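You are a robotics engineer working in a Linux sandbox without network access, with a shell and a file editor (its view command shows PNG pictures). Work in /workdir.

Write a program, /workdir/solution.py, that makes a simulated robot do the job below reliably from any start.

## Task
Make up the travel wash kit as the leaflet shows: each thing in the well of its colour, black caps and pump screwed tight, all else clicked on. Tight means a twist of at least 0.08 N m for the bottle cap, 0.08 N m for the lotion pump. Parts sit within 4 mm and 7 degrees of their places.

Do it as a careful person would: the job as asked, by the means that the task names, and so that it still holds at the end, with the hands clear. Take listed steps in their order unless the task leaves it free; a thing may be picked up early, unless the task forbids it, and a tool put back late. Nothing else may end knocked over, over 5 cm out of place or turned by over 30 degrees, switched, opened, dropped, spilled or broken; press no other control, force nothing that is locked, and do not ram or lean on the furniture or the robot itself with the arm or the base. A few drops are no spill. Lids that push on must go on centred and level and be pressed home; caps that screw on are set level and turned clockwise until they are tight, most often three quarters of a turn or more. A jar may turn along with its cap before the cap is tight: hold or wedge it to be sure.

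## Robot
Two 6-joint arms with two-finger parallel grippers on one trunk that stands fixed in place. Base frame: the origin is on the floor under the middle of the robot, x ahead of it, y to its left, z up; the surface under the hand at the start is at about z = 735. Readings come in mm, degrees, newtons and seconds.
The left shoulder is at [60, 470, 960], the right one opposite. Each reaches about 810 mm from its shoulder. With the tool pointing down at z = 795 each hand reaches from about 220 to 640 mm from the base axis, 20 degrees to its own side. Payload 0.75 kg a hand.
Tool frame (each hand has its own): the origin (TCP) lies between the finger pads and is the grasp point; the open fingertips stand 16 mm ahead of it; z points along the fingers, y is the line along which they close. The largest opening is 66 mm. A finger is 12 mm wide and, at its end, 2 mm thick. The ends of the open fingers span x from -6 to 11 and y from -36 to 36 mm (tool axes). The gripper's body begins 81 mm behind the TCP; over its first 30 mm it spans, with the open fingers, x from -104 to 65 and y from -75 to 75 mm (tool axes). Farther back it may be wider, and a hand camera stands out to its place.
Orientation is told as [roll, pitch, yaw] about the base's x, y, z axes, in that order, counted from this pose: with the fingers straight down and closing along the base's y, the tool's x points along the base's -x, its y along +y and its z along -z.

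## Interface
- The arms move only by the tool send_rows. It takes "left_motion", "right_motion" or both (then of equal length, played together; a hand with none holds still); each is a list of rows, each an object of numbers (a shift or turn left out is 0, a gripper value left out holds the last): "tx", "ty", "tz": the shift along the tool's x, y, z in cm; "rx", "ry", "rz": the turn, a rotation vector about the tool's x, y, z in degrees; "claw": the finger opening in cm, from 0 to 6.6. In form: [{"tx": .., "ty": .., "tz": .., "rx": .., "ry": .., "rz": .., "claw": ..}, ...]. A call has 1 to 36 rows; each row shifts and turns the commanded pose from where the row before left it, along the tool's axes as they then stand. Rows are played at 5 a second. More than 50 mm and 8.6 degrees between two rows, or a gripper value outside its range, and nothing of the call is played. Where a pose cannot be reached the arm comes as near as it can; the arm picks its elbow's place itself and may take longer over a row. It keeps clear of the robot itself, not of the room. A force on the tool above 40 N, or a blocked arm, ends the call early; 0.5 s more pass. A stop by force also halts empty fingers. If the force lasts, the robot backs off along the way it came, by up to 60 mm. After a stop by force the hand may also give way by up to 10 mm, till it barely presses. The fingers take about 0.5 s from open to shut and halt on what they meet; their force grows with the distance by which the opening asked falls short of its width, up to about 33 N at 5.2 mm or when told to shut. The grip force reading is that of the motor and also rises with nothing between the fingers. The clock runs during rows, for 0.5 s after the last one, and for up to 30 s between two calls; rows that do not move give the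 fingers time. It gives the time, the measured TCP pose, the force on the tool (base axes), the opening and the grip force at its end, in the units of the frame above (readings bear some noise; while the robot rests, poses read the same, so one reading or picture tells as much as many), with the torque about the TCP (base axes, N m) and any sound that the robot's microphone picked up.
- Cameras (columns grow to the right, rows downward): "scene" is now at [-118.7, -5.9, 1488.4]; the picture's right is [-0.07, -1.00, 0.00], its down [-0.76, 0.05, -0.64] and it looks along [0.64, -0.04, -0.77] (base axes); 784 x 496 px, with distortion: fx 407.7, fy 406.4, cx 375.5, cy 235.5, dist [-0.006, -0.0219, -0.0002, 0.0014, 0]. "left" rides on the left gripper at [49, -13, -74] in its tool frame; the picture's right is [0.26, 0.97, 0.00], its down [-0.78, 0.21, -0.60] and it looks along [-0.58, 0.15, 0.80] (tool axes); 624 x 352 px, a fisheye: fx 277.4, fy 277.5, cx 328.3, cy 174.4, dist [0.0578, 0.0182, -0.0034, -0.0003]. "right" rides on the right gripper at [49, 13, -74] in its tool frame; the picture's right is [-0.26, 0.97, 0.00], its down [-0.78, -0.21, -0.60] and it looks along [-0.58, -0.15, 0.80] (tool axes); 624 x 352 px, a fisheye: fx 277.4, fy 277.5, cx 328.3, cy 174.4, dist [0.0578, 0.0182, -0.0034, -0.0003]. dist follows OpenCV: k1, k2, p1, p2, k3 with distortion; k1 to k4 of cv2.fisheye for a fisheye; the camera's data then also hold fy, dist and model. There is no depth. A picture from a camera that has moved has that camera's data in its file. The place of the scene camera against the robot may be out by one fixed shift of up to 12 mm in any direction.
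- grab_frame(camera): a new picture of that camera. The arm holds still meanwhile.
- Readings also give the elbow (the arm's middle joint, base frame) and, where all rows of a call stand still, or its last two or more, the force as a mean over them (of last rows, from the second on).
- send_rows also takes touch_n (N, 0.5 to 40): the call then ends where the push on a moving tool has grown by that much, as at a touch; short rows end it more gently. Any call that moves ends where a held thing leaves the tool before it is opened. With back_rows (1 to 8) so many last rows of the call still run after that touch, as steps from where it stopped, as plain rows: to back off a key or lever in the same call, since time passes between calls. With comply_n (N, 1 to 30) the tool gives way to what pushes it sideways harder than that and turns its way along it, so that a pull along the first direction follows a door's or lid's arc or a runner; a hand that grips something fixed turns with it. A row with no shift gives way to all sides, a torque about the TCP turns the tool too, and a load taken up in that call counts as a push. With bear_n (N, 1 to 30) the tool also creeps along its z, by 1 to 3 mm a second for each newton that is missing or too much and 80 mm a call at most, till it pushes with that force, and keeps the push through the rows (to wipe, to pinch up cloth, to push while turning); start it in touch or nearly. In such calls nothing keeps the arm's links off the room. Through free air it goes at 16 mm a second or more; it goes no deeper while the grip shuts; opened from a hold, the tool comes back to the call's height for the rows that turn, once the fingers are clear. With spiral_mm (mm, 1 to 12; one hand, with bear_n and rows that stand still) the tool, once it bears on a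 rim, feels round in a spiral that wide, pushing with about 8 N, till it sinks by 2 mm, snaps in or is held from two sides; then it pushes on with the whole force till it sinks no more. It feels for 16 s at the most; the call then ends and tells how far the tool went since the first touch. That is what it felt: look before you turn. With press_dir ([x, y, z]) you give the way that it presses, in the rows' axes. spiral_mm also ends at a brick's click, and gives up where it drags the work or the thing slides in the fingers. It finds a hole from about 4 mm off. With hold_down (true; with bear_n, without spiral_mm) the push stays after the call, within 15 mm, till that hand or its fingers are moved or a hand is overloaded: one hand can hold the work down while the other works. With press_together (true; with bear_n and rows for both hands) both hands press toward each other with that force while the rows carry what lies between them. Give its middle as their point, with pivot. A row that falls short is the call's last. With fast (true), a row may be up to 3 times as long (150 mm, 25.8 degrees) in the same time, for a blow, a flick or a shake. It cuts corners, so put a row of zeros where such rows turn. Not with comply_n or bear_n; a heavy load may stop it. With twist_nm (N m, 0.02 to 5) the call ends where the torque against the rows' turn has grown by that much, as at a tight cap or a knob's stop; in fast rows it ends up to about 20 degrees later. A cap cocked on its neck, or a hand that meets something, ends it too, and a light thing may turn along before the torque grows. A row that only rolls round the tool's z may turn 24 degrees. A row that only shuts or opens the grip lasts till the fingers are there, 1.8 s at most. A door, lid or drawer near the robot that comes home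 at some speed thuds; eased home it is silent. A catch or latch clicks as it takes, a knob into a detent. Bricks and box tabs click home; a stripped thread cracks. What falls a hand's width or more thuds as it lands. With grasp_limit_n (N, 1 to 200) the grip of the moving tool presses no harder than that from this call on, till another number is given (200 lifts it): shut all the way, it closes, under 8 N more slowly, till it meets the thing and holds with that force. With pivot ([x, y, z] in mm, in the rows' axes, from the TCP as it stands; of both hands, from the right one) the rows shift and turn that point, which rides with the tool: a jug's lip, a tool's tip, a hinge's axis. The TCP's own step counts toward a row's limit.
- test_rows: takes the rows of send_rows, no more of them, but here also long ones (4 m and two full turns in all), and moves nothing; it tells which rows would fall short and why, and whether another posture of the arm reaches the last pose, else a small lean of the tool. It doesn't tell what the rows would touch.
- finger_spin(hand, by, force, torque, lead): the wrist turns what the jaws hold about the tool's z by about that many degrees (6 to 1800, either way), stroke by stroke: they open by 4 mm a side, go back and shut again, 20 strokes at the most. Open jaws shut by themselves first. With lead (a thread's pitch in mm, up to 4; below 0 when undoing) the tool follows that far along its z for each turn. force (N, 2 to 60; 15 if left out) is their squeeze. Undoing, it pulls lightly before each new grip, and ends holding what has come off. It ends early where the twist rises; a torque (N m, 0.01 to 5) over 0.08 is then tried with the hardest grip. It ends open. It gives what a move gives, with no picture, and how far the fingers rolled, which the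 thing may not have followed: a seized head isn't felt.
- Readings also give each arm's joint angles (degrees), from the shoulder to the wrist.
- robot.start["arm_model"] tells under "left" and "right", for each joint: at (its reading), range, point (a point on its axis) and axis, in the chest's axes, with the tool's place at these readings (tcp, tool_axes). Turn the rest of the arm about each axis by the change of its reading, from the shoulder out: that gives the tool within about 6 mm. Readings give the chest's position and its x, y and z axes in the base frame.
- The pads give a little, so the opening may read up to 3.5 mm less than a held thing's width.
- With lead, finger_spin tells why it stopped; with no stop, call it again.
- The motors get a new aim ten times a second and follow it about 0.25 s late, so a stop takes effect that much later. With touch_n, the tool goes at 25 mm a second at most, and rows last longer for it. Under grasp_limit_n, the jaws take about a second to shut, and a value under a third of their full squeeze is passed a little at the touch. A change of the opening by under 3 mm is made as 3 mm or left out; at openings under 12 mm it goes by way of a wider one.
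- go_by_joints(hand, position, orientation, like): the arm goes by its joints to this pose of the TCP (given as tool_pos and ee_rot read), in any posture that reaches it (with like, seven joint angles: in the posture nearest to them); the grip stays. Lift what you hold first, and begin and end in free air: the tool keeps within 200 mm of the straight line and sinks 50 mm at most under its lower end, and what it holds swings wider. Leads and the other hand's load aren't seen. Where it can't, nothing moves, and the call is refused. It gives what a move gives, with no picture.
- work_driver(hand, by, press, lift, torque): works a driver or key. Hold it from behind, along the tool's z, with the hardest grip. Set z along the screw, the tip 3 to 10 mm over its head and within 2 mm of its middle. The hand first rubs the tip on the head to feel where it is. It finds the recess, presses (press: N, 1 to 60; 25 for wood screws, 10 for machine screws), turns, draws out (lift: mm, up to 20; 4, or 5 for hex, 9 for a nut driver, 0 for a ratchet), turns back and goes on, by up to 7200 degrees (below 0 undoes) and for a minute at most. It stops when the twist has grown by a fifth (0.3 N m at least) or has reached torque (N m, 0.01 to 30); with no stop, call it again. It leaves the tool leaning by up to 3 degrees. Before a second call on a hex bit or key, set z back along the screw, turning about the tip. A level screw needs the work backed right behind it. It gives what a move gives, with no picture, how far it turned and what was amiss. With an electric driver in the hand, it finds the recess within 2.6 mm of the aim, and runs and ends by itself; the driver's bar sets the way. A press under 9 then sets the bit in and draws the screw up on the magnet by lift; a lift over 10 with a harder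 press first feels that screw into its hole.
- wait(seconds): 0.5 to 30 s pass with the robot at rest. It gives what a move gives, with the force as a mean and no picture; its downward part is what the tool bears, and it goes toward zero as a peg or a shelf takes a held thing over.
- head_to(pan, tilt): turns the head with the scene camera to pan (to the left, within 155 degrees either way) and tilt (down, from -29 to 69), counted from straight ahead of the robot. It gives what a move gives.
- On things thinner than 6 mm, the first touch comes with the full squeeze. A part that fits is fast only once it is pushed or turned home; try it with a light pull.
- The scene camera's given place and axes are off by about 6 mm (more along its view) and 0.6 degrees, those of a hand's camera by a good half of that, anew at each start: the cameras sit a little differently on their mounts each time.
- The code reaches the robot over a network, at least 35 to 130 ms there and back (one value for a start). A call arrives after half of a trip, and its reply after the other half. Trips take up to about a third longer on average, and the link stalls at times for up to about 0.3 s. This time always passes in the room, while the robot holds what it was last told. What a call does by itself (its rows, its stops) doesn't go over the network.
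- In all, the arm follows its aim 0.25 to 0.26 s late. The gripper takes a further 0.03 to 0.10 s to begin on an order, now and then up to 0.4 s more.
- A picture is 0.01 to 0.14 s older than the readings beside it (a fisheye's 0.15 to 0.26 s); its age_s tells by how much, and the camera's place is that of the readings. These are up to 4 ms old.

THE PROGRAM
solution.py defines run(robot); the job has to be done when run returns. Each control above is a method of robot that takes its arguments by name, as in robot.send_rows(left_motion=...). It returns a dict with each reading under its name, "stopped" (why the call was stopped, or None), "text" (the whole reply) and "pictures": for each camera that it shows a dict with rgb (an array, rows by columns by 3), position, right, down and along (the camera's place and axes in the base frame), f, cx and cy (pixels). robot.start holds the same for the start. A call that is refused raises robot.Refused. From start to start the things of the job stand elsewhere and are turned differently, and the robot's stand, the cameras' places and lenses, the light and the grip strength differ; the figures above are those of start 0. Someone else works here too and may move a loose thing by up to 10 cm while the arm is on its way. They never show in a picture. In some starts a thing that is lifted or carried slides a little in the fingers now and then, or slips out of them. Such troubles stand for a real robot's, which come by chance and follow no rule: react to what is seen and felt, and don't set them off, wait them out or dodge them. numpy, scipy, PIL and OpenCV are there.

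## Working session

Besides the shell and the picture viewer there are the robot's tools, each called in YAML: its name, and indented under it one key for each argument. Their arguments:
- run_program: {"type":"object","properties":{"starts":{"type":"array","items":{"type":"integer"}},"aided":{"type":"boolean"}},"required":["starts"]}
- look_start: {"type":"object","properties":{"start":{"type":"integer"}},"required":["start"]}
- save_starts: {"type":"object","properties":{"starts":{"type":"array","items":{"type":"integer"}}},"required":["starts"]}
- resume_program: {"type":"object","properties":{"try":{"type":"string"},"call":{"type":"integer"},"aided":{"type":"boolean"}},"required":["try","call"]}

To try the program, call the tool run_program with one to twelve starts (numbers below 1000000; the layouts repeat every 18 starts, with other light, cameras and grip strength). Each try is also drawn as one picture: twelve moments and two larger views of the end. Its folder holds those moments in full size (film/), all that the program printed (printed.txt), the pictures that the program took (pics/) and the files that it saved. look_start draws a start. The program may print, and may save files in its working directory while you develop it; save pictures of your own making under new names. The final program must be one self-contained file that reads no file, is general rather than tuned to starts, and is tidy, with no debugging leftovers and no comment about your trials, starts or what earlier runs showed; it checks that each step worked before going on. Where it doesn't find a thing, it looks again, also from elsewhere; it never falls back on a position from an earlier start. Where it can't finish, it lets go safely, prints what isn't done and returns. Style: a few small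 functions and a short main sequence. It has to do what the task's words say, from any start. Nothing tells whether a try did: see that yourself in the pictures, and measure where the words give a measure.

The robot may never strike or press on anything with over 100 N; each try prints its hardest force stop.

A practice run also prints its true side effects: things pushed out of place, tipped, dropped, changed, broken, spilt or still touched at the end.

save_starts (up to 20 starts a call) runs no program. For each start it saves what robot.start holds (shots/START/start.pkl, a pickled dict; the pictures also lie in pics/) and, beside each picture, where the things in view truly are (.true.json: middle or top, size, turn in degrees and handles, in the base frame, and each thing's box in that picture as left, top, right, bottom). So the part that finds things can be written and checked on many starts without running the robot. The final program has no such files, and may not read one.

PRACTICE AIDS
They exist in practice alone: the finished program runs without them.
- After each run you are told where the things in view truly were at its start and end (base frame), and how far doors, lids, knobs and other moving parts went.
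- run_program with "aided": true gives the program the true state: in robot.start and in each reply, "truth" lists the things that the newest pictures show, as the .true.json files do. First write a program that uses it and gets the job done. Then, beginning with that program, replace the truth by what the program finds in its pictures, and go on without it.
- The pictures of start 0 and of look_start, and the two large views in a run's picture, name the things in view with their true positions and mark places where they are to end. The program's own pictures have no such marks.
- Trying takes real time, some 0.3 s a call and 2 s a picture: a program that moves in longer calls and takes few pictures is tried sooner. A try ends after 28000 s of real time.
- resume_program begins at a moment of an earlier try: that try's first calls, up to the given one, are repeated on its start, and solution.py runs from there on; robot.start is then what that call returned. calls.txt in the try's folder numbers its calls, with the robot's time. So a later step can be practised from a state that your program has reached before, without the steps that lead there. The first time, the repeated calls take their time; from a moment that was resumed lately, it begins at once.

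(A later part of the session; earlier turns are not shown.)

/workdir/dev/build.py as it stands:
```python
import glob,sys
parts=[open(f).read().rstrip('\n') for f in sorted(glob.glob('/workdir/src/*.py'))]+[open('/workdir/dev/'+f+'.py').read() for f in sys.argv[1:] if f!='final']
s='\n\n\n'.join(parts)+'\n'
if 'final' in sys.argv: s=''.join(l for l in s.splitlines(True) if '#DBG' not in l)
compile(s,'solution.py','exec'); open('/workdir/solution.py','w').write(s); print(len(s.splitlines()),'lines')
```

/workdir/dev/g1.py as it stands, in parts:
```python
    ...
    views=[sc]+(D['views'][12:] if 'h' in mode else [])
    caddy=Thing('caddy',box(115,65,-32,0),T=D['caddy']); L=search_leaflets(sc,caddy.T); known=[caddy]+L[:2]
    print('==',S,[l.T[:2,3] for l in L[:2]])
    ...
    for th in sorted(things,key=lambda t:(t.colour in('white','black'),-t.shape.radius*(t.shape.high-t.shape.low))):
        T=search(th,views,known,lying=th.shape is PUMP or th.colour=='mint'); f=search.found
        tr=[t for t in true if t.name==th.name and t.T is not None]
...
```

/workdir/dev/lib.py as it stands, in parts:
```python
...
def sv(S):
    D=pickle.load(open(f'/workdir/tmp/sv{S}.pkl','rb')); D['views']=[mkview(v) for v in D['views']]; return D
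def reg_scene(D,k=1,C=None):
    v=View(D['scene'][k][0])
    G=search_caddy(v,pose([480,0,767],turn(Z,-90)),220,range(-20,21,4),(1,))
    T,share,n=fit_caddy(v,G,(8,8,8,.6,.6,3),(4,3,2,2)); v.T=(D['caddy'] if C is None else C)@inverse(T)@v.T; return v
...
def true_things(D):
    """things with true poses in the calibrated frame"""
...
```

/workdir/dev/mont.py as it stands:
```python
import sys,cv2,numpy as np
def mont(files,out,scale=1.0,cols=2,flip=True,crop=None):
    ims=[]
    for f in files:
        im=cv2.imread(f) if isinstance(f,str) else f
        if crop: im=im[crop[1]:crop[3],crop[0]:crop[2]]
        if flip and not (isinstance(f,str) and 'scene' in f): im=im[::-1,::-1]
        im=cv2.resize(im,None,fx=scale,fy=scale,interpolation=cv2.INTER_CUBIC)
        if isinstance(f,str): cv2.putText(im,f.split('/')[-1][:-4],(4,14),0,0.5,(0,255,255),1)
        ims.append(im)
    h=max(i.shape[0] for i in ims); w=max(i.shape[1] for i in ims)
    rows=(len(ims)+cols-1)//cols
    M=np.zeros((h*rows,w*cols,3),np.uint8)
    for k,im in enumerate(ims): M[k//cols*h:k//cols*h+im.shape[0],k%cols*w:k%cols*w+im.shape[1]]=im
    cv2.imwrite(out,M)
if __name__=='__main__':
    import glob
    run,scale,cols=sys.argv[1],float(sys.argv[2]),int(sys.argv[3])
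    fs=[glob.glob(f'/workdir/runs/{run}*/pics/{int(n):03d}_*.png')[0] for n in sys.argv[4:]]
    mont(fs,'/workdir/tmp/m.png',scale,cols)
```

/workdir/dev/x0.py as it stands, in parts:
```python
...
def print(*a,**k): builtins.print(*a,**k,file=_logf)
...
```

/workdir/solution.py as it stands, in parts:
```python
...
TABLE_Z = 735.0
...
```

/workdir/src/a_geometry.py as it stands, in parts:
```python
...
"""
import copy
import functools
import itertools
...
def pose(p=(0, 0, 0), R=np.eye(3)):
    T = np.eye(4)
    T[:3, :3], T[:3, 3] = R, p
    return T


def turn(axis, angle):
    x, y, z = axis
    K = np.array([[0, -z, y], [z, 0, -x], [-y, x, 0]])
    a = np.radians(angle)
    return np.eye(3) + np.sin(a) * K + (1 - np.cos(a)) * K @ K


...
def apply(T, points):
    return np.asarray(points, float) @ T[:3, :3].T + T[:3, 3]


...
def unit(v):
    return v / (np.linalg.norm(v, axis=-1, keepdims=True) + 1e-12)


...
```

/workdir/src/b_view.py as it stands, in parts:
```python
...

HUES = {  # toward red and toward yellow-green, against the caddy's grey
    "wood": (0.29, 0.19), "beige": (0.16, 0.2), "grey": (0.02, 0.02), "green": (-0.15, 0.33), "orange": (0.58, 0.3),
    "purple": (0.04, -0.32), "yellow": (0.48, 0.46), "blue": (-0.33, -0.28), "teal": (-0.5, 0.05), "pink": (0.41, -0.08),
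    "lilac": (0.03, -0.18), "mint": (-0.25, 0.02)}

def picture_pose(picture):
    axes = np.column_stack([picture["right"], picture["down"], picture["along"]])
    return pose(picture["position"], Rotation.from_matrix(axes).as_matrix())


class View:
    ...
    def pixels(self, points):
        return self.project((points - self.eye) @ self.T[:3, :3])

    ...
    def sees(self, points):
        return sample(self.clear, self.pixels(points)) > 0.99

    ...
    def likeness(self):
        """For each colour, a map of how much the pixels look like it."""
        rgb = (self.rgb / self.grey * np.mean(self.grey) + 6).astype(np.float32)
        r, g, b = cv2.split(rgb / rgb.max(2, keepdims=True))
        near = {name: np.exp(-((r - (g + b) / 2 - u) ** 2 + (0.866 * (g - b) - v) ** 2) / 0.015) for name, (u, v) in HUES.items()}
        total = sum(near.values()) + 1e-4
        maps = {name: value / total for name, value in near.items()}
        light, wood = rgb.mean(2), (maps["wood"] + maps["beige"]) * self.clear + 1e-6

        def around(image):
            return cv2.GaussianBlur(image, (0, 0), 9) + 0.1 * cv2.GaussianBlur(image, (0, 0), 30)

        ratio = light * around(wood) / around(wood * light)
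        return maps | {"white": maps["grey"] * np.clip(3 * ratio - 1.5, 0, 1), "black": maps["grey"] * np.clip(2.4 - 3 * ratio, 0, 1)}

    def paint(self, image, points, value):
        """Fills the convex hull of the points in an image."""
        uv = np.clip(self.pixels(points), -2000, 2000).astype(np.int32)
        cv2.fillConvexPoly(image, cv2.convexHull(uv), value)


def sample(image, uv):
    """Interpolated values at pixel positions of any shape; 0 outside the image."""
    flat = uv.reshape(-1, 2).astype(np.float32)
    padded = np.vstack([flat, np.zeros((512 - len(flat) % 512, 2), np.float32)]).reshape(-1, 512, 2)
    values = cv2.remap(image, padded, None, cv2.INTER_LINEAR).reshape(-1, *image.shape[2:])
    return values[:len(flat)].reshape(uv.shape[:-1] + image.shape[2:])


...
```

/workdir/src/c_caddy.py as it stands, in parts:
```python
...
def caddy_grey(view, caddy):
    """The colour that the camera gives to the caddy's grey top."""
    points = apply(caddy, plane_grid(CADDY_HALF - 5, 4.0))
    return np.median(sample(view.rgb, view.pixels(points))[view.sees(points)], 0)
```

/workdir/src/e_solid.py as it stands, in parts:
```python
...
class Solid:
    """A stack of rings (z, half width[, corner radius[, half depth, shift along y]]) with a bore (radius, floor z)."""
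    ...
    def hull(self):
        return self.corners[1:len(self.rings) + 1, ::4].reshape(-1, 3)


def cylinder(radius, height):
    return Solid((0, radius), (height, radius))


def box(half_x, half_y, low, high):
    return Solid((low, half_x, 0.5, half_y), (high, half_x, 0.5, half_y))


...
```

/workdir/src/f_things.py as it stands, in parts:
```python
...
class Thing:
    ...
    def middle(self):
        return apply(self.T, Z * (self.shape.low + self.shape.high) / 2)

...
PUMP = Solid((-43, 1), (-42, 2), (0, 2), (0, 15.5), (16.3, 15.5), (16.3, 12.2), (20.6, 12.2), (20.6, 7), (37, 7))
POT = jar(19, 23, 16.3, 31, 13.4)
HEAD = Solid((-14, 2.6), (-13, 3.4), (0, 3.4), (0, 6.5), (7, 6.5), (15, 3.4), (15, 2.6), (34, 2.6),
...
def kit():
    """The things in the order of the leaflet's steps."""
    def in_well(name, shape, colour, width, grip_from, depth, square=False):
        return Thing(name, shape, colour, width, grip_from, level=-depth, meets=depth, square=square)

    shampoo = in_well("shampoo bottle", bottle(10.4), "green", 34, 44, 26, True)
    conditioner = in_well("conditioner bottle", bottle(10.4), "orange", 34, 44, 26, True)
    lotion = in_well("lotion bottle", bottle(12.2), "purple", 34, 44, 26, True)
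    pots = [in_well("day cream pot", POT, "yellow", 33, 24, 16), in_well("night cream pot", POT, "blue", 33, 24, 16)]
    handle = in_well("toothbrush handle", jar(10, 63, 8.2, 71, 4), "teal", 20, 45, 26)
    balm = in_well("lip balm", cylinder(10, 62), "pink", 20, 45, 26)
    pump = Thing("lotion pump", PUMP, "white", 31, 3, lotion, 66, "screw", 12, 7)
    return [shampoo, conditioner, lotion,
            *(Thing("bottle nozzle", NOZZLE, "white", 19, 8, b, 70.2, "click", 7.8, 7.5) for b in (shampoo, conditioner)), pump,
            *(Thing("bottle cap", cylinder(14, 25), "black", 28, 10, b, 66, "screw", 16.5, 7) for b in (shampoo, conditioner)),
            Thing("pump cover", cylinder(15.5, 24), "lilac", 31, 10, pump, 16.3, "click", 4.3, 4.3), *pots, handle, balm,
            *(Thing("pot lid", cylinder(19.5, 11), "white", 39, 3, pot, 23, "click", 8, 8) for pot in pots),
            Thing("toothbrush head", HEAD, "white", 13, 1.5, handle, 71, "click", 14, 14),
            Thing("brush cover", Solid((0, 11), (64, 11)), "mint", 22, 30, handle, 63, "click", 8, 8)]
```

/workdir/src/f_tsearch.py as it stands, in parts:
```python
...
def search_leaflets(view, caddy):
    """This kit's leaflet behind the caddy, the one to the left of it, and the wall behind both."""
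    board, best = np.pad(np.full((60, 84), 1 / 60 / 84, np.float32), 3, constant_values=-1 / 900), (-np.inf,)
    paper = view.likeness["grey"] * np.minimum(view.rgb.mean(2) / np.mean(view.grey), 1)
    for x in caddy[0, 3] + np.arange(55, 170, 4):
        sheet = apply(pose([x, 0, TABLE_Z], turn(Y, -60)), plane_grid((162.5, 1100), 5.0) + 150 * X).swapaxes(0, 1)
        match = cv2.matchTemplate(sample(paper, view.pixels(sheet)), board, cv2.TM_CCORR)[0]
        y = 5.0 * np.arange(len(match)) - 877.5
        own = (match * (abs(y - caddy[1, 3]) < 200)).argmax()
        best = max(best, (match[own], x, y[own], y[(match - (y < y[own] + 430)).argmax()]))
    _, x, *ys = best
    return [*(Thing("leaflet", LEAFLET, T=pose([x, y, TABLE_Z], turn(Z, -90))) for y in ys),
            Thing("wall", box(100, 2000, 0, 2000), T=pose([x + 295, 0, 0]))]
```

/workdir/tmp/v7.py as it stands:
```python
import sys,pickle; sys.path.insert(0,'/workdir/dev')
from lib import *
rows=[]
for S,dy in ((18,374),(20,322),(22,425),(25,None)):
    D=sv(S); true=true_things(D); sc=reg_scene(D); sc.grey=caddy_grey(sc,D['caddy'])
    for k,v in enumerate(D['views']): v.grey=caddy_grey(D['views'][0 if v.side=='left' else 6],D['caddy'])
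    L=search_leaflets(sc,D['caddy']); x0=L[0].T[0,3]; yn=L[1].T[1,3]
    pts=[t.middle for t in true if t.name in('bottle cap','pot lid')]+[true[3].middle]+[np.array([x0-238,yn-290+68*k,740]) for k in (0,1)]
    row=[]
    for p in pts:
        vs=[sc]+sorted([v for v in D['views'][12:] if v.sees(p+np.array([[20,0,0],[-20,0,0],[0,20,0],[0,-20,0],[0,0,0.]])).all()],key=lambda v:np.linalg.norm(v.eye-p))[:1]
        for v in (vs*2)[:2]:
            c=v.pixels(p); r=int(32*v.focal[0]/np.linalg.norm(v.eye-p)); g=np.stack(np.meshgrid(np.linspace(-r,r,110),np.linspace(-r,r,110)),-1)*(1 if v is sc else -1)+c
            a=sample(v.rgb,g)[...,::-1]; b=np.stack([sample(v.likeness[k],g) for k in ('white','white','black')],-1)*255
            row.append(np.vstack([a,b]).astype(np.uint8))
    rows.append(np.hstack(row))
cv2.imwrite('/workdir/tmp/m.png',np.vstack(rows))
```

```bash
cd /workdir && cat > tmp/v8.py <<'E'
import sys,pickle; sys.path.insert(0,'/workdir/dev')
from lib import *
for S in range(18,27):
    D=sv(S); true=true_things(D); sc=reg_scene(D); sc.grey=caddy_grey(sc,D['caddy'])
    for k,v in enumerate(D['views']): v.grey=caddy_grey(D['views'][0 if v.side=='left' else 6],D['caddy'])
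    L=search_leaflets(sc,D['caddy']); x0=L[0].T[0,3]; yn=L[1].T[1,3]
    print(S,'grey',sc.grey,D['views'][0].grey,D['views'][6].grey)
    for t in [t for t in true if t.name in('bottle cap','pot lid')]:
        out=[]
        for v in [sc]+sorted([v for v in D['views'][12:] if v.sees(apply(t.T,t.shape.hull())).all()],key=lambda v:np.linalg.norm(v.eye-t.middle))[:1]:
            top=apply(t.T,[[x,y,t.shape.high] for x in(-4,0,4) for y in (-4,0,4)])
            d=unit((v.eye-t.middle)*[1,1,0]); side=np.array([t.middle+d*t.shape.radius+z*Z for z in(-3,0,3)])
            ring=np.array([t.T[:3,3]+turn(Z,a)[:,0]*50 for a in range(0,360,20)])
            f=lambda p:np.median(sample(v.rgb,v.pixels(p)),0)/v.grey*np.mean(v.grey)
            out.append(f'top {f(top).round().astype(int)} side {f(side).round().astype(int)} wood {f(ring).round().astype(int)}')
        print('   ',t.name[-3:],' | '.join(out))
E
python3 tmp/v8.py
```

```text
18 grey [158.79 156.6  148.85] [178.29 171.86 159.16] [217.81 206.42 194.62]
    cap top [45 44 43] side [31 26 22] wood [123  91  57] | top [69 68 68] side [123  97  69] wood [130 100  69]
    cap top [81 81 82] side [45 37 31] wood [194 153 106] | top [78 78 77] side [68 52 39] wood [186 150 107]
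    lid top [248 252 265] side [158 137 116] wood [206 162 113]
    lid top [185 181 172] side [124 111  96] wood [122  90  57] | top [207 204 196] side [145 129 114] wood [147 109  70]
19 grey [137.77 134.25 125.  ] [170.11 158.88 146.46] [160.37 155.72 146.1 ]
    cap top [48 46 44] side [32 28 26] wood [133 100  66] | top [54 54 48] side [40 36 32] wood [148 111  71]
    cap top [55 55 55] side [39 35 32] wood [148 114  81] | top [78 78 80] side [33 24 13] wood [186 146 103]
    lid top [213 213 213] side [159 154 153] wood [133 102  70] | top [171 167 154] side [182 178 168] wood [130  98  65]
    lid top [233 239 246] side [174 172 173] wood [167 130  88] | top [209 208 202] side [223 226 231] wood [137 103  74]
20 grey [166.82 167.38 159.1 ] [152.   157.6  155.91] [160.91 161.7  155.93]
    cap top [91 90 93] side [55 44 32] wood [235 189 134] | top [119 117 121] side [115  90  64] wood [232 199 161]
    cap top [108 106 109] side [60 45 36] wood [234 183 127] | top [150 148 152] side [216 176 144] wood [246 203 155]
    lid top [251 250 263] side [188 165 141] wood [236 186 127] | top [247 242 239] side [222 213 209] wood [210 162 112]
    lid top [197 194 184] side [132 121 106] wood [143 107  70] | top [213 209 200] side [126 115 101] wood [151 114  78]
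21 grey [135.35 138.73 137.13] [170.28 169.   163.04] [165.46 172.09 170.06]
    cap top [74 74 76] side [53 43 35] wood [206 158 107] | top [98 97 98] side [64 49 39] wood [251 202 146]
    cap top [66 66 67] side [43 32 25] wood [179 138  95] | top [68 66 66] side [58 40 23] wood [224 176 127]
    lid top [258 251 254] side [213 200 194] wood [233 182 126] | top [250 253 262] side [251 250 253] wood [179 136  92]
    lid top [177 171 164] side [177 168 158] wood [144 108  71] | top [174 167 158] side [146 137 127] wood [161 123  88]
22 grey [161.31 151.24 132.51] [154.72 157.52 146.33] [156.96 153.   140.12]
    cap top [67 65 63] side [46 35 24] wood [174 137  92] | top [76 74 74] side [52 40 32] wood [187 147 103]
    cap top [99 95 95] side [60 45 35] wood [232 197 140] | top [70 66 65] side [35 24 17] wood [155 118  85]
    lid top [234 249 284] side [189 176 154] wood [231 188 134] | top [235 245 266] side [229 202 172] wood [219 173 128]
    lid top [181 177 169] side [128 109  98] wood [120 102  62] | top [188 183 176] side [130 113  99] wood [129  96  62]
23 grey [144.69 147.72 139.43] [144.36 139.44 127.5 ] [169.6  158.34 141.15]
    cap top [67 66 66] side [39 32 27] wood [188 144  97] | top [86 85 86] side [81 59 38] wood [214 170 123]
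    cap top [35 33 30] side [16 13  7] wood [106  79  49] | top [40 39 37] side [19 16 12] wood [119  89  57]
    lid top [231 227 222] side [98 83 67] wood [164 124 105] | top [187 182 175] side [101  79  58] wood [162 124  83]
    lid top [253 248 263] side [173 149 125] wood [220 172 119] | top [242 250 274] side [224 189 155] wood [169 134  97]
24 grey [129.86 127.9  123.42] [154.26 145.82 136.73] [161.   152.17 141.01]
    cap top [62 63 66] side [33 26 22] wood [155 121  84] | top [80 80 83] side [44 35 27] wood [186 148 106]
    cap top [63 64 66] side [35 30 26] wood [152 118  76] | top [56 55 56] side [38 29 24] wood [152 119  71]
    lid top [193 192 188] side [112 105  98] wood [157 120  79] | top [164 159 151] side [170 166 161] wood [145 111  73]
    lid top [175 173 167] side [122 114 106] wood [124  93  62] | top [186 183 175] side [135 127 120] wood [124  92  59]
25 grey [109.12 104.61  92.09] [144.83 140.52 125.68] [136.79 130.06 117.44]
    cap top [51 51 53] side [31 26 21] wood [138 107  72] | top [57 58 57] side [38 31 24] wood [155 119  87]
    cap top [47 47 47] side [31 25 20] wood [132 103  68] | top [77 75 76] side [47 37 28] wood [185 148 106]
    lid top [126 123 118] side [81 74 67] wood [88 65 39] | top [191 186 179] side [133 124 116] wood [131  97  62]
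    lid top [118 115 109] side [73 65 57] wood [80 60 37] | top [177 173 165] side [126 115 106] wood [117  86  53]
26 grey [138.91 133.33 125.68] [169.55 165.92 160.  ] [177.83 163.72 152.56]
    cap top [57 57 60] side [36 31 27] wood [141 110  82] | top [74 74 75] side [47 37 30] wood [147 112  89]
    cap top [63 63 66] side [36 31 27] wood [174 138  94] | top [78 78 81] side [43 36 30] wood [212 167 114]
    lid top [224 223 222] side [160 146 136] wood [161 125  85] | top [248 249 250] side [179 169 164] wood [168 129  87]
    lid top [239 241 245] side [138 121 107] wood [166 129  89] | top [248 254 263] side [170 159 151] wood [191 151 112]
```

```bash
cd /workdir && python3 - <<'E'
import re
s=open('src/b_view.py').read()
old=s[s.index('HUES = {'):s.index('def picture_pose')]
new='''HUES = [  # toward red and toward yellow-green, against the caddy's grey
    ("wood", 0.29, 0.19), ("beige", 0.16, 0.2), ("grey", 0.02, 0.02), ("green", -0.15, 0.33), ("orange", 0.58, 0.3),
    ("purple", 0.04, -0.32), ("purple", 0.03, -0.18), ("yellow", 0.48, 0.46), ("blue", -0.33, -0.28),
    ("teal", -0.5, 0.05), ("teal", -0.25, 0.02), ("pink", 0.41, -0.08)]


'''
s=s.replace(old,new)
old=s[s.index('        rgb = (self.rgb / self.grey'):s.index('    def paint')]
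new='''        rgb = (np.minimum(self.rgb / self.grey, 250 / np.max(self.grey)) * np.mean(self.grey) + 6).astype(np.float32)
        r, g, b = cv2.split(rgb / rgb.max(2, keepdims=True))
        near = collections.defaultdict(float)
        for name, u, v in HUES:
            near[name] += np.exp(-((r - (g + b) / 2 - u) ** 2 + (0.866 * (g - b) - v) ** 2) / 0.015)
        maps = {name: value / (sum(near.values()) + 1e-4) for name, value in near.items()}
        light, ratio = rgb.mean(2), 1.0  # the ratio is the brightness against that of the wood near by
        for _ in range(2):
            wood = (maps["wood"] + maps["beige"]) * self.clear * (ratio > 0.5) + 1e-6
            ratio = light * spread_out(wood) / spread_out(wood * light)
        return maps | {"white": maps["grey"] * ramp(ratio, 0.85, 1.15),
                       "black": np.maximum(maps["grey"] * ramp(ratio, 0.9, 0.65), ramp(ratio, 0.5, 0.38))}

'''
s=s.replace(old,new)
s=s.replace('''def sample(image, uv):''','''def ramp(values, none, full):
    return np.clip((values - none) / (full - none), 0, 1)


def spread_out(image):
    return cv2.GaussianBlur(image, (0, 0), 9) + 0.1 * cv2.GaussianBlur(image, (0, 0), 30)


def sample(image, uv):''')
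open('src/b_view.py','w').write(s)
s=open('src/a_geometry.py').read().replace('import copy\n','import collections\nimport copy\n');open('src/a_geometry.py','w').write(s)
s=open('src/f_things.py').read().replace('"lilac"','"purple"').replace('"mint"','"teal"').replace('Solid((0, 11), (64, 11))','TUBE').replace('POT = jar','TUBE = cylinder(11, 64)\nPOT = jar');open('src/f_things.py','w').write(s)
s=open('dev/g1.py').read().replace("th.colour=='mint'","th.shape is TUBE");open('dev/g1.py','w').write(s)
E
python3 tmp/v7.py
```

```text
(no output)
```

View /workdir/tmp/m.png

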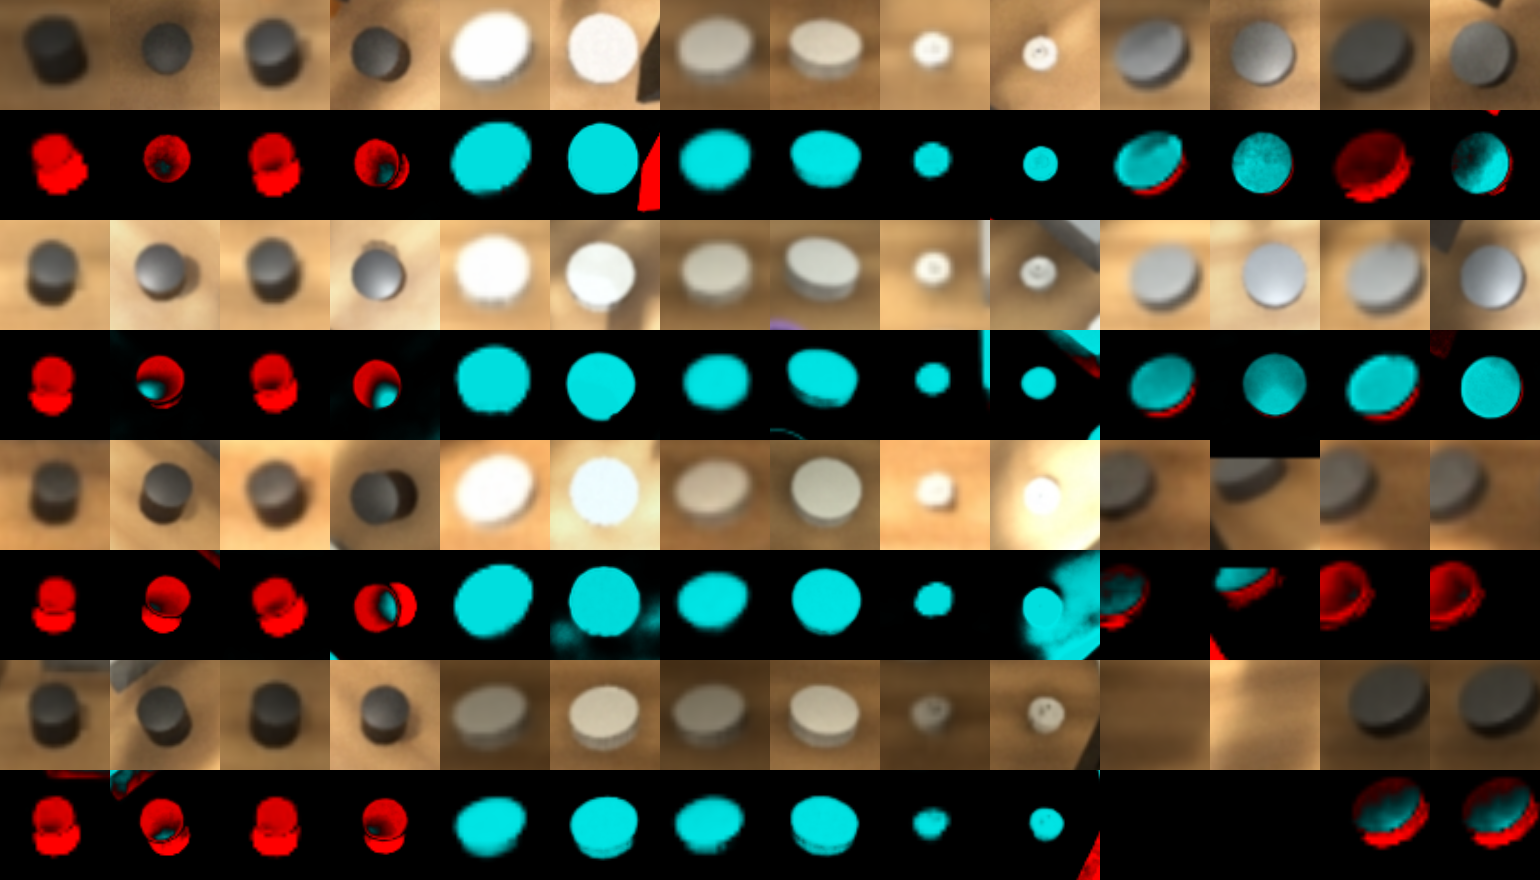

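```bash
cd /workdir && sed -i 's/ramp(ratio, 0.85, 1.15)/ramp(ratio, 1.0, 1.3)/' src/b_view.py && python3 - <<'E'
s=open('src/f_tsearch.py').read()
s=s.replace('''            Thing("wall", box(100, 2000, 0, 2000), T=pose([x + 295, 0, 0]))]''','''            Thing("wall", box(100, 2000, 0, 2000), T=pose([x + 295, 0, 0])),
            Thing("table edge", box(100, 2000, 0, TABLE_Z + 20), T=pose([x - 440, 0, 0]))]''')
open('src/f_tsearch.py','w').write(s)
s=open('dev/g1.py').read().replace("known=[caddy]+L[:2]","known=[caddy]+L[:2]+L[3:]");open('dev/g1.py','w').write(s)
E
(python3 dev/g1.py x 18 19 20 21 22 > tmp/a.txt 2>&1 &  python3 dev/g1.py x 23 24 25 26 > tmp/b.txt 2>&1; wait; cat tmp/a.txt tmp/b.txt)
```

```text
== 18 [array([564.49, -62.5 ]), array([564.49, 662.5 ])]
   shampoo bottle  err 2.7 0 | 0.97(0.40,0.61,134)@382,337 0.76(0.26,0.55,121)@373,333 0.48(0.28,0.24,53)@398,350
   conditioner bottle  err 2.6 2 | 0.99(0.29,0.74,165)@403,171 0.96(0.26,0.74,164)@403,171 0.43(0.19,0.28,62)@363,158
   day cream pot  err 2.2  | 1.08(0.55,0.60,81)@341,-131 0.70(0.23,0.53,72)@332,-128 0.37(0.17,0.26,35)@367,-138
   lotion pump NONE err 603.6  | 0.83(0.48,0.39,81)@291,266 0.74(0.48,0.29,69)@592,211 0.70(0.48,0.26,62)@304,280
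   toothbrush head  err -1  | 0.91(0.36,0.59,123)@270,553 0.90(0.36,0.58,125)@283,570 0.85(0.36,0.57,63)@262,-309
   bottle nozzle  err 5.1  | 1.23(0.56,0.73,94)@421,96 1.21(0.56,0.72,89)@358,115 1.02(0.45,0.65,82)@312,-356
   bottle nozzle  err 5.5  | 1.21(0.56,0.72,89)@358,115 1.02(0.45,0.65,82)@312,-356 0.80(0.36,0.52,58)@304,580
   t 4.2
== 19 [array([599.31,  17.5 ]), array([599.31, 672.5 ])]
   shampoo bottle  err 1.6 7 | 0.96(0.40,0.60,129)@500,324 0.82(0.28,0.58,122)@501,325 0.78(0.27,0.55,122)@499,323
   conditioner bottle  err 2.0 2 | 1.01(0.32,0.74,164)@350,52 0.92(0.23,0.73,163)@350,52 0.44(0.21,0.27,59)@384,61
   day cream pot  err 3.5  | 1.09(0.49,0.68,90)@409,-308 0.78(0.26,0.59,78)@404,-305 0.46(0.26,0.26,34)@432,-322
   toothbrush head  err -1  | 0.94(0.38,0.61,127)@308,569 0.81(0.35,0.50,104)@323,585 0.70(0.33,0.41,87)@595,453
   bottle nozzle  err 0.7  | 1.27(0.56,0.78,101)@453,283 1.06(0.41,0.72,96)@601,344 1.04(0.31,0.79,106)@667,-399
   bottle nozzle  err 1.9  | 1.06(0.41,0.72,96)@601,344 1.04(0.31,0.79,106)@667,-399 0.94(0.46,0.55,63)@331,584
   t 4.2
== 20 [array([ 565.8, -142.5]), array([565.8, 617.5])]
   shampoo bottle  err 3.8 5 | 1.10(0.39,0.75,167)@565,259 0.99(0.29,0.75,166)@566,259 0.98(0.28,0.75,166)@564,259
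   conditioner bottle NONE err 3.3  | 0.89(0.32,0.62,136)@370,164 0.79(0.20,0.64,140)@370,164 0.76(0.35,0.45,101)@340,153
   lotion bottle  err 3.7 -83 | 1.19(0.41,0.83,181)@450,235 1.10(0.33,0.81,177)@450,235 0.85(0.25,0.65,141)@447,235
   pump cover NONE err 3.5  | 0.83(0.32,0.60,55)@505,-409 0.58(0.13,0.54,50)@318,382 0.41(0.13,0.36,33)@317,315
   lotion pump NONE err 335.2  | 0.88(0.49,0.43,90)@333,33 0.77(0.48,0.32,77)@343,50 0.76(0.49,0.32,63)@544,157
   toothbrush head  err -1  | 0.92(0.37,0.60,124)@272,508 0.90(0.36,0.59,121)@269,579 0.82(0.35,0.51,106)@288,528
   t 4.1
== 21 [array([603.2,   7.5]), array([603.2, 667.5])]
   shampoo bottle  err 1.0 2 | 0.92(0.40,0.56,120)@537,262 0.90(0.28,0.66,144)@535,262 0.80(0.26,0.58,124)@538,263
   conditioner bottle  err 2.7 2 | 0.98(0.37,0.65,144)@390,148 0.93(0.33,0.64,143)@390,149 0.66(0.24,0.46,101)@359,133
   lotion bottle  err 2.9 78 | 0.98(0.34,0.68,149)@740,270 0.87(0.24,0.67,146)@738,270 0.63(0.24,0.43,94)@628,-270
   night cream pot  err 1.4  | 1.10(0.64,0.53,71)@387,80 0.50(0.23,0.33,45)@374,77 0.30(0.13,0.22,30)@412,82
   toothbrush head  err -1  | 0.95(0.34,0.65,136)@434,69 0.73(0.32,0.45,95)@602,501 0.69(0.39,0.34,68)@237,136
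   t 4.1
== 22 [array([606.04,  17.5 ]), array([606.04, 692.5 ])]
   shampoo bottle  err 1.3 8 | 1.06(0.46,0.64,142)@531,222 0.88(0.33,0.58,131)@532,223 0.82(0.31,0.55,121)@516,218
   conditioner bottle  err 2.3 -3 | 0.95(0.34,0.66,145)@452,258 0.79(0.24,0.59,132)@453,257 0.70(0.30,0.44,98)@434,240
   lotion bottle  err 1.2 -76 | 1.03(0.43,0.64,140)@394,197 0.75(0.27,0.52,114)@383,193 0.58(0.31,0.31,63)@416,201
   day cream pot  err 2.3  | 0.94(0.53,0.48,63)@350,-244 0.67(0.26,0.47,62)@349,-243 0.37(0.19,0.24,32)@376,-255
   toothbrush head  err -1  | 0.96(0.35,0.66,136)@437,98 0.80(0.37,0.47,94)@427,-155 0.76(0.35,0.45,95)@595,494
   t 4.3
== 23 [array([605.44,  27.5 ]), array([605.44, 662.5 ])]
   shampoo bottle  err 2.6 8 | 1.16(0.45,0.75,165)@484,234 1.02(0.33,0.74,161)@485,235 0.85(0.33,0.56,124)@476,231
   conditioner bottle  err 4.4 -83 | 0.98(0.28,0.74,160)@539,297 0.90(0.22,0.73,154)@541,298 0.87(0.19,0.73,154)@538,297
   lotion bottle  err 4.7 89 | 1.13(0.38,0.80,176)@304,299 0.96(0.25,0.75,163)@303,299 0.55(0.37,0.22,48)@375,-32
   day cream pot  err 0.4  | 1.07(0.51,0.62,82)@392,-112 0.85(0.25,0.67,88)@392,-112 0.37(0.18,0.25,33)@417,-119
   lotion pump  err 562.1  | 0.90(0.49,0.47,76)@284,164 0.77(0.49,0.32,67)@385,355 0.75(0.49,0.31,61)@301,164
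   toothbrush head  err -1  | 0.97(0.33,0.68,139)@431,138 0.76(0.35,0.45,95)@605,501 0.70(0.35,0.39,81)@550,-54
   pot lid  err 551.0  | 0.92(0.43,0.55,85)@663,-248 0.43(0.25,0.23,32)@296,-373 0.37(0.21,0.21,33)@304,-370
   t 4.4
== 24 [array([605.57,  -2.5 ]), array([605.57, 712.5 ])]
   shampoo bottle  err 2.7 4 | 1.04(0.44,0.64,143)@387,6 0.88(0.32,0.60,133)@386,6 0.37(0.15,0.27,55)@428,7
   toothbrush head  err -1  | 1.06(0.33,0.78,160)@549,-259 0.91(0.33,0.63,127)@443,105 0.80(0.34,0.51,106)@550,-87
   t 4.5
== 25 [array([600.87,  -7.5 ]), array([600.87, 652.5 ])]
   conditioner bottle  err 0.6 -3 | 1.08(0.36,0.76,165)@437,289 0.98(0.26,0.76,166)@438,289 0.69(0.27,0.46,102)@412,280
   day cream pot  err 2.0  | 1.10(0.53,0.63,84)@322,-222 0.78(0.28,0.56,75)@320,-220 0.28(0.14,0.20,26)@344,-231
   toothbrush head NONE err -1  | 0.82(0.34,0.53,110)@315,601 0.77(0.36,0.46,95)@585,482 0.65(0.34,0.36,77)@545,-86
   bottle nozzle  err 3.8  | 1.21(0.54,0.74,97)@467,356 1.19(0.52,0.74,99)@618,250 0.97(0.41,0.63,84)@599,-318
   bottle nozzle  err 3.7  | 1.19(0.52,0.74,99)@618,250 0.97(0.41,0.63,84)@599,-318 0.85(0.27,0.66,86)@594,-204
   t 4.5
== 26 [array([ 603.57, -127.5 ]), array([603.57, 607.5 ])]
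   shampoo bottle  err 1.4 -3 | 1.05(0.42,0.67,147)@534,99 0.97(0.32,0.68,150)@535,99 0.90(0.27,0.67,147)@534,99
   conditioner bottle  err 3.0 -3 | 1.06(0.33,0.77,160)@608,246 0.98(0.27,0.75,157)@609,246 0.92(0.26,0.70,155)@602,244
   toothbrush head  err -1  | 1.01(0.36,0.70,144)@323,512 0.89(0.36,0.57,124)@330,523 0.88(0.37,0.56,116)@315,578
   bottle nozzle  err 4.7  | 1.32(0.56,0.83,109)@533,186 1.19(0.55,0.71,91)@404,184 1.11(0.43,0.81,54)@343,548
   bottle nozzle  err 4.4  | 1.19(0.55,0.71,91)@404,184 1.11(0.43,0.81,54)@343,548 0.82(0.36,0.52,70)@451,513
   t 4.4
```

```bash
cd /workdir && python3 dev/build.py x0 x8 && cat dev/pr.sh dev/om.py
```

```text
1524 lines
#!/bin/bash
# usage: pr.sh RUN [grep -v pattern]
python3 - "$@" <<'P'
import sys,glob,re
t=open(glob.glob(f'/workdir/runs/{sys.argv[1]}*')[0]+'/log.txt').read()
t=re.sub(r'\n\s+\^o (\d+)',r' o\1',t); t=re.sub(r'\[\s+','[',t); t=re.sub(r'(?<=\S)  +',' ',t); t=re.sub(r' \]',']',t)
for l in t.split('\n'):
    if len(sys.argv)>2 and re.search(sys.argv[2],l): continue
    print(l[:260])
P
import sys,glob; sys.path.insert(0,'/workdir/dev')
from mont import mont
import cv2
run=glob.glob(f'/workdir/runs/{sys.argv[1]}*')[0]
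ns=[]
for a in sys.argv[4:]:
    ns+=list(range(int(a.split('-')[0]),int(a.split('-')[-1])+1))
mont([cv2.imread(f'{run}/o{n:03d}.jpg') for n in ns],'/workdir/tmp/m.png',float(sys.argv[2]),int(sys.argv[3]),flip=False)
```

```bash
cd /workdir && cat > tmp/v9.py <<'E'
import sys,pickle; sys.path.insert(0,'/workdir/dev')
from lib import *
ims=[]
for S in map(int,sys.argv[1:]):
    D=sv(S); true=true_things(D); sc=reg_scene(D); sc.grey=caddy_grey(sc,D['caddy'])
    print(S,[(t.name[-8:],*t.middle[:2].round().astype(int).tolist()) for t in true if t.T is not None and t.colour=='white'])
    a=np.clip((sc.rgb[...,::-1]/255)**.8*255,0,255); b=np.stack([sc.likeness[k] for k in ('white','white','black')],-1)*255
    ims.append(cv2.resize(np.hstack([a[110:330,60:610],b[110:330,60:610]]).astype(np.uint8),None,fx=1.7,fy=1.7,interpolation=cv2.INTER_CUBIC))
cv2.imwrite('/workdir/tmp/m.png',np.vstack(ims))
E
python3 tmp/v9.py 18 20 23
```

```text
18 [('e nozzle', 353, 112), ('e nozzle', 416, 95), ('ion pump', 307, -334), ('pot lid', 300, 271), ('pot lid', 579, 207)]
20 [('e nozzle', 406, 38), ('e nozzle', 366, 267), ('ion pump', 327, -300), ('pot lid', 344, 32), ('pot lid', 559, 162)]
23 [('e nozzle', 384, 139), ('e nozzle', 395, 246), ('ion pump', 662, -256), ('pot lid', 393, 355), ('pot lid', 294, 161)]
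```

View /workdir/tmp/m.png

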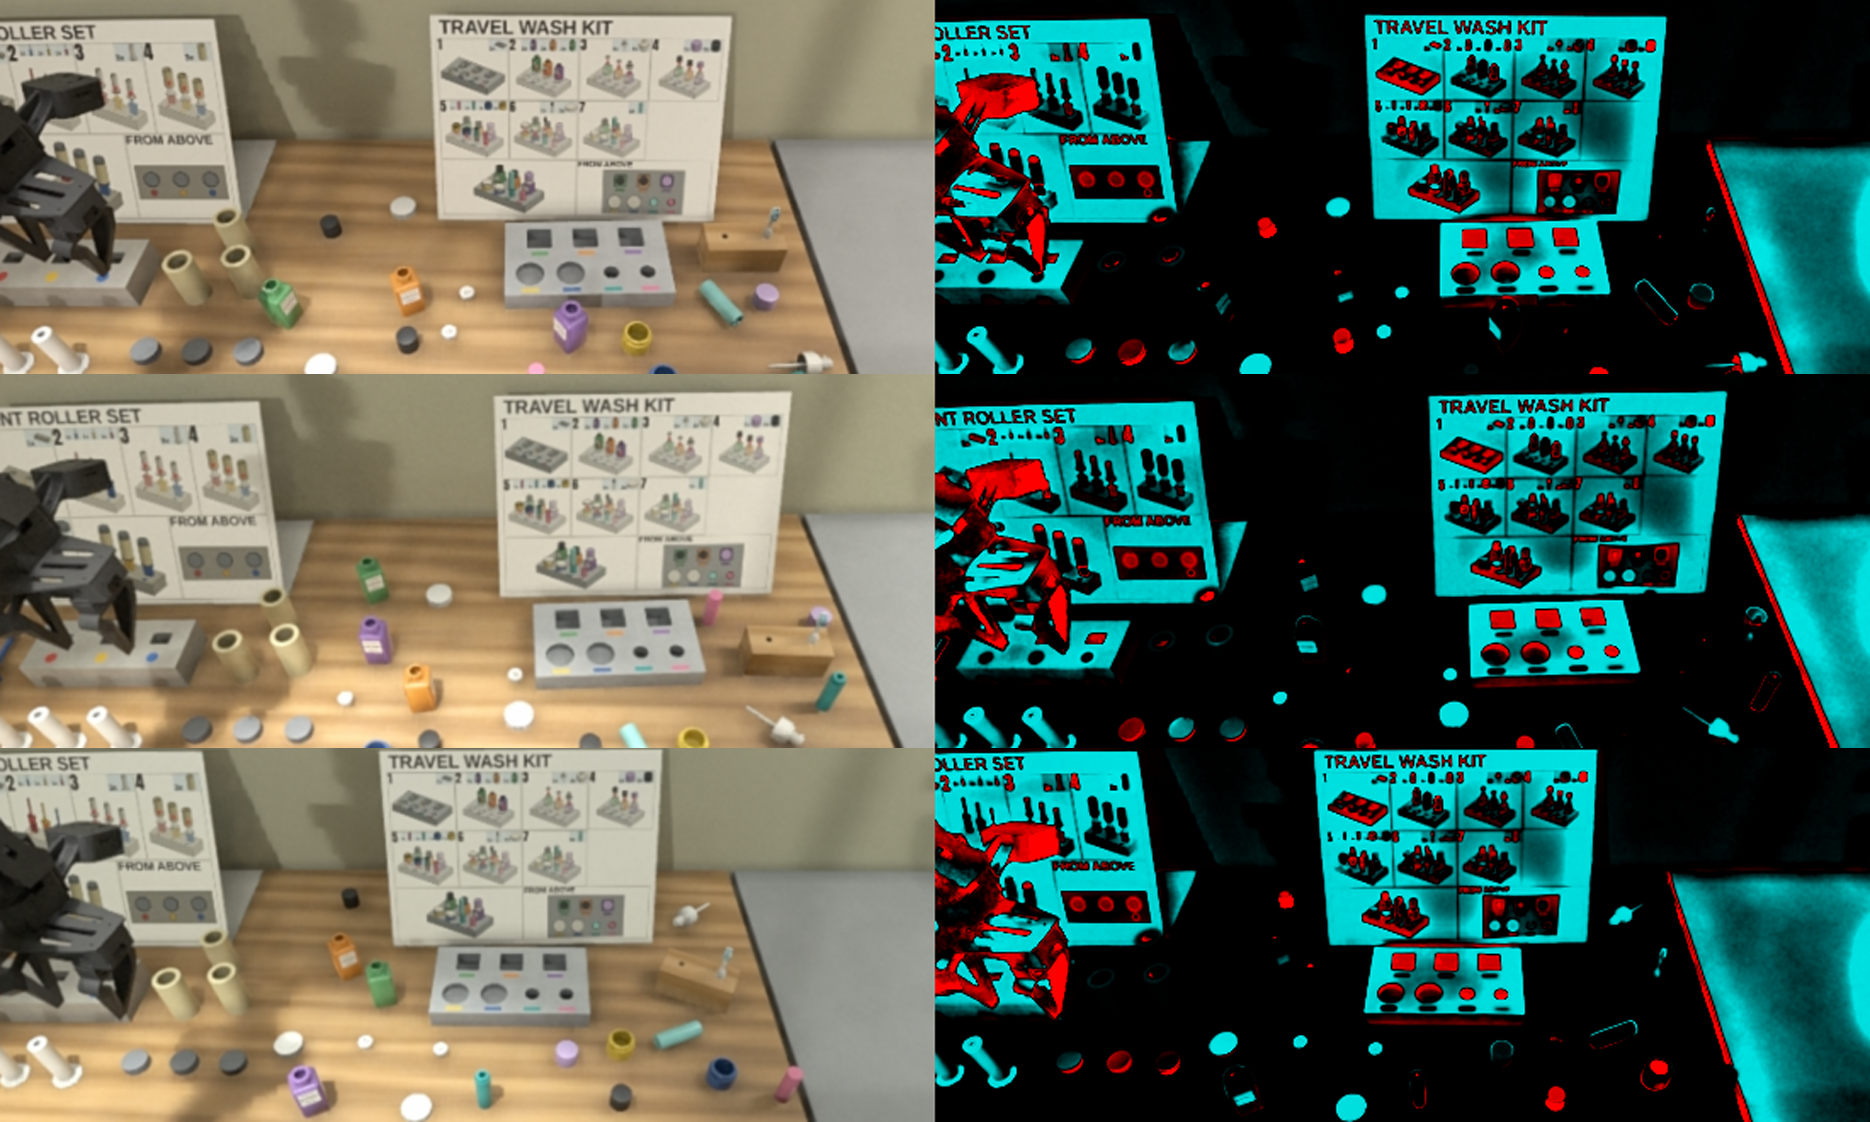

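```bash
cd /workdir && cat > tmp/v10.py <<'E'
import sys,pickle; sys.path.insert(0,'/workdir/dev')
from lib import *
ims=[]
for S in map(int,sys.argv[1:]):
    D=sv(S)
    vs=[v for v in D['views'][12:] if v.side=='right'][:2]
    ims.append(np.hstack([np.clip((v.rgb[::-1,::-1,::-1][:,30:560]/255)**.8*255,0,255) for v in vs]).astype(np.uint8))
cv2.imwrite('/workdir/tmp/m.png',np.vstack([np.hstack(ims[k:k+2]) for k in range(0,len(ims),2)]))
E
python3 tmp/v10.py 18 19 20 21 22 23 24 25
```

```text
(no output)
```

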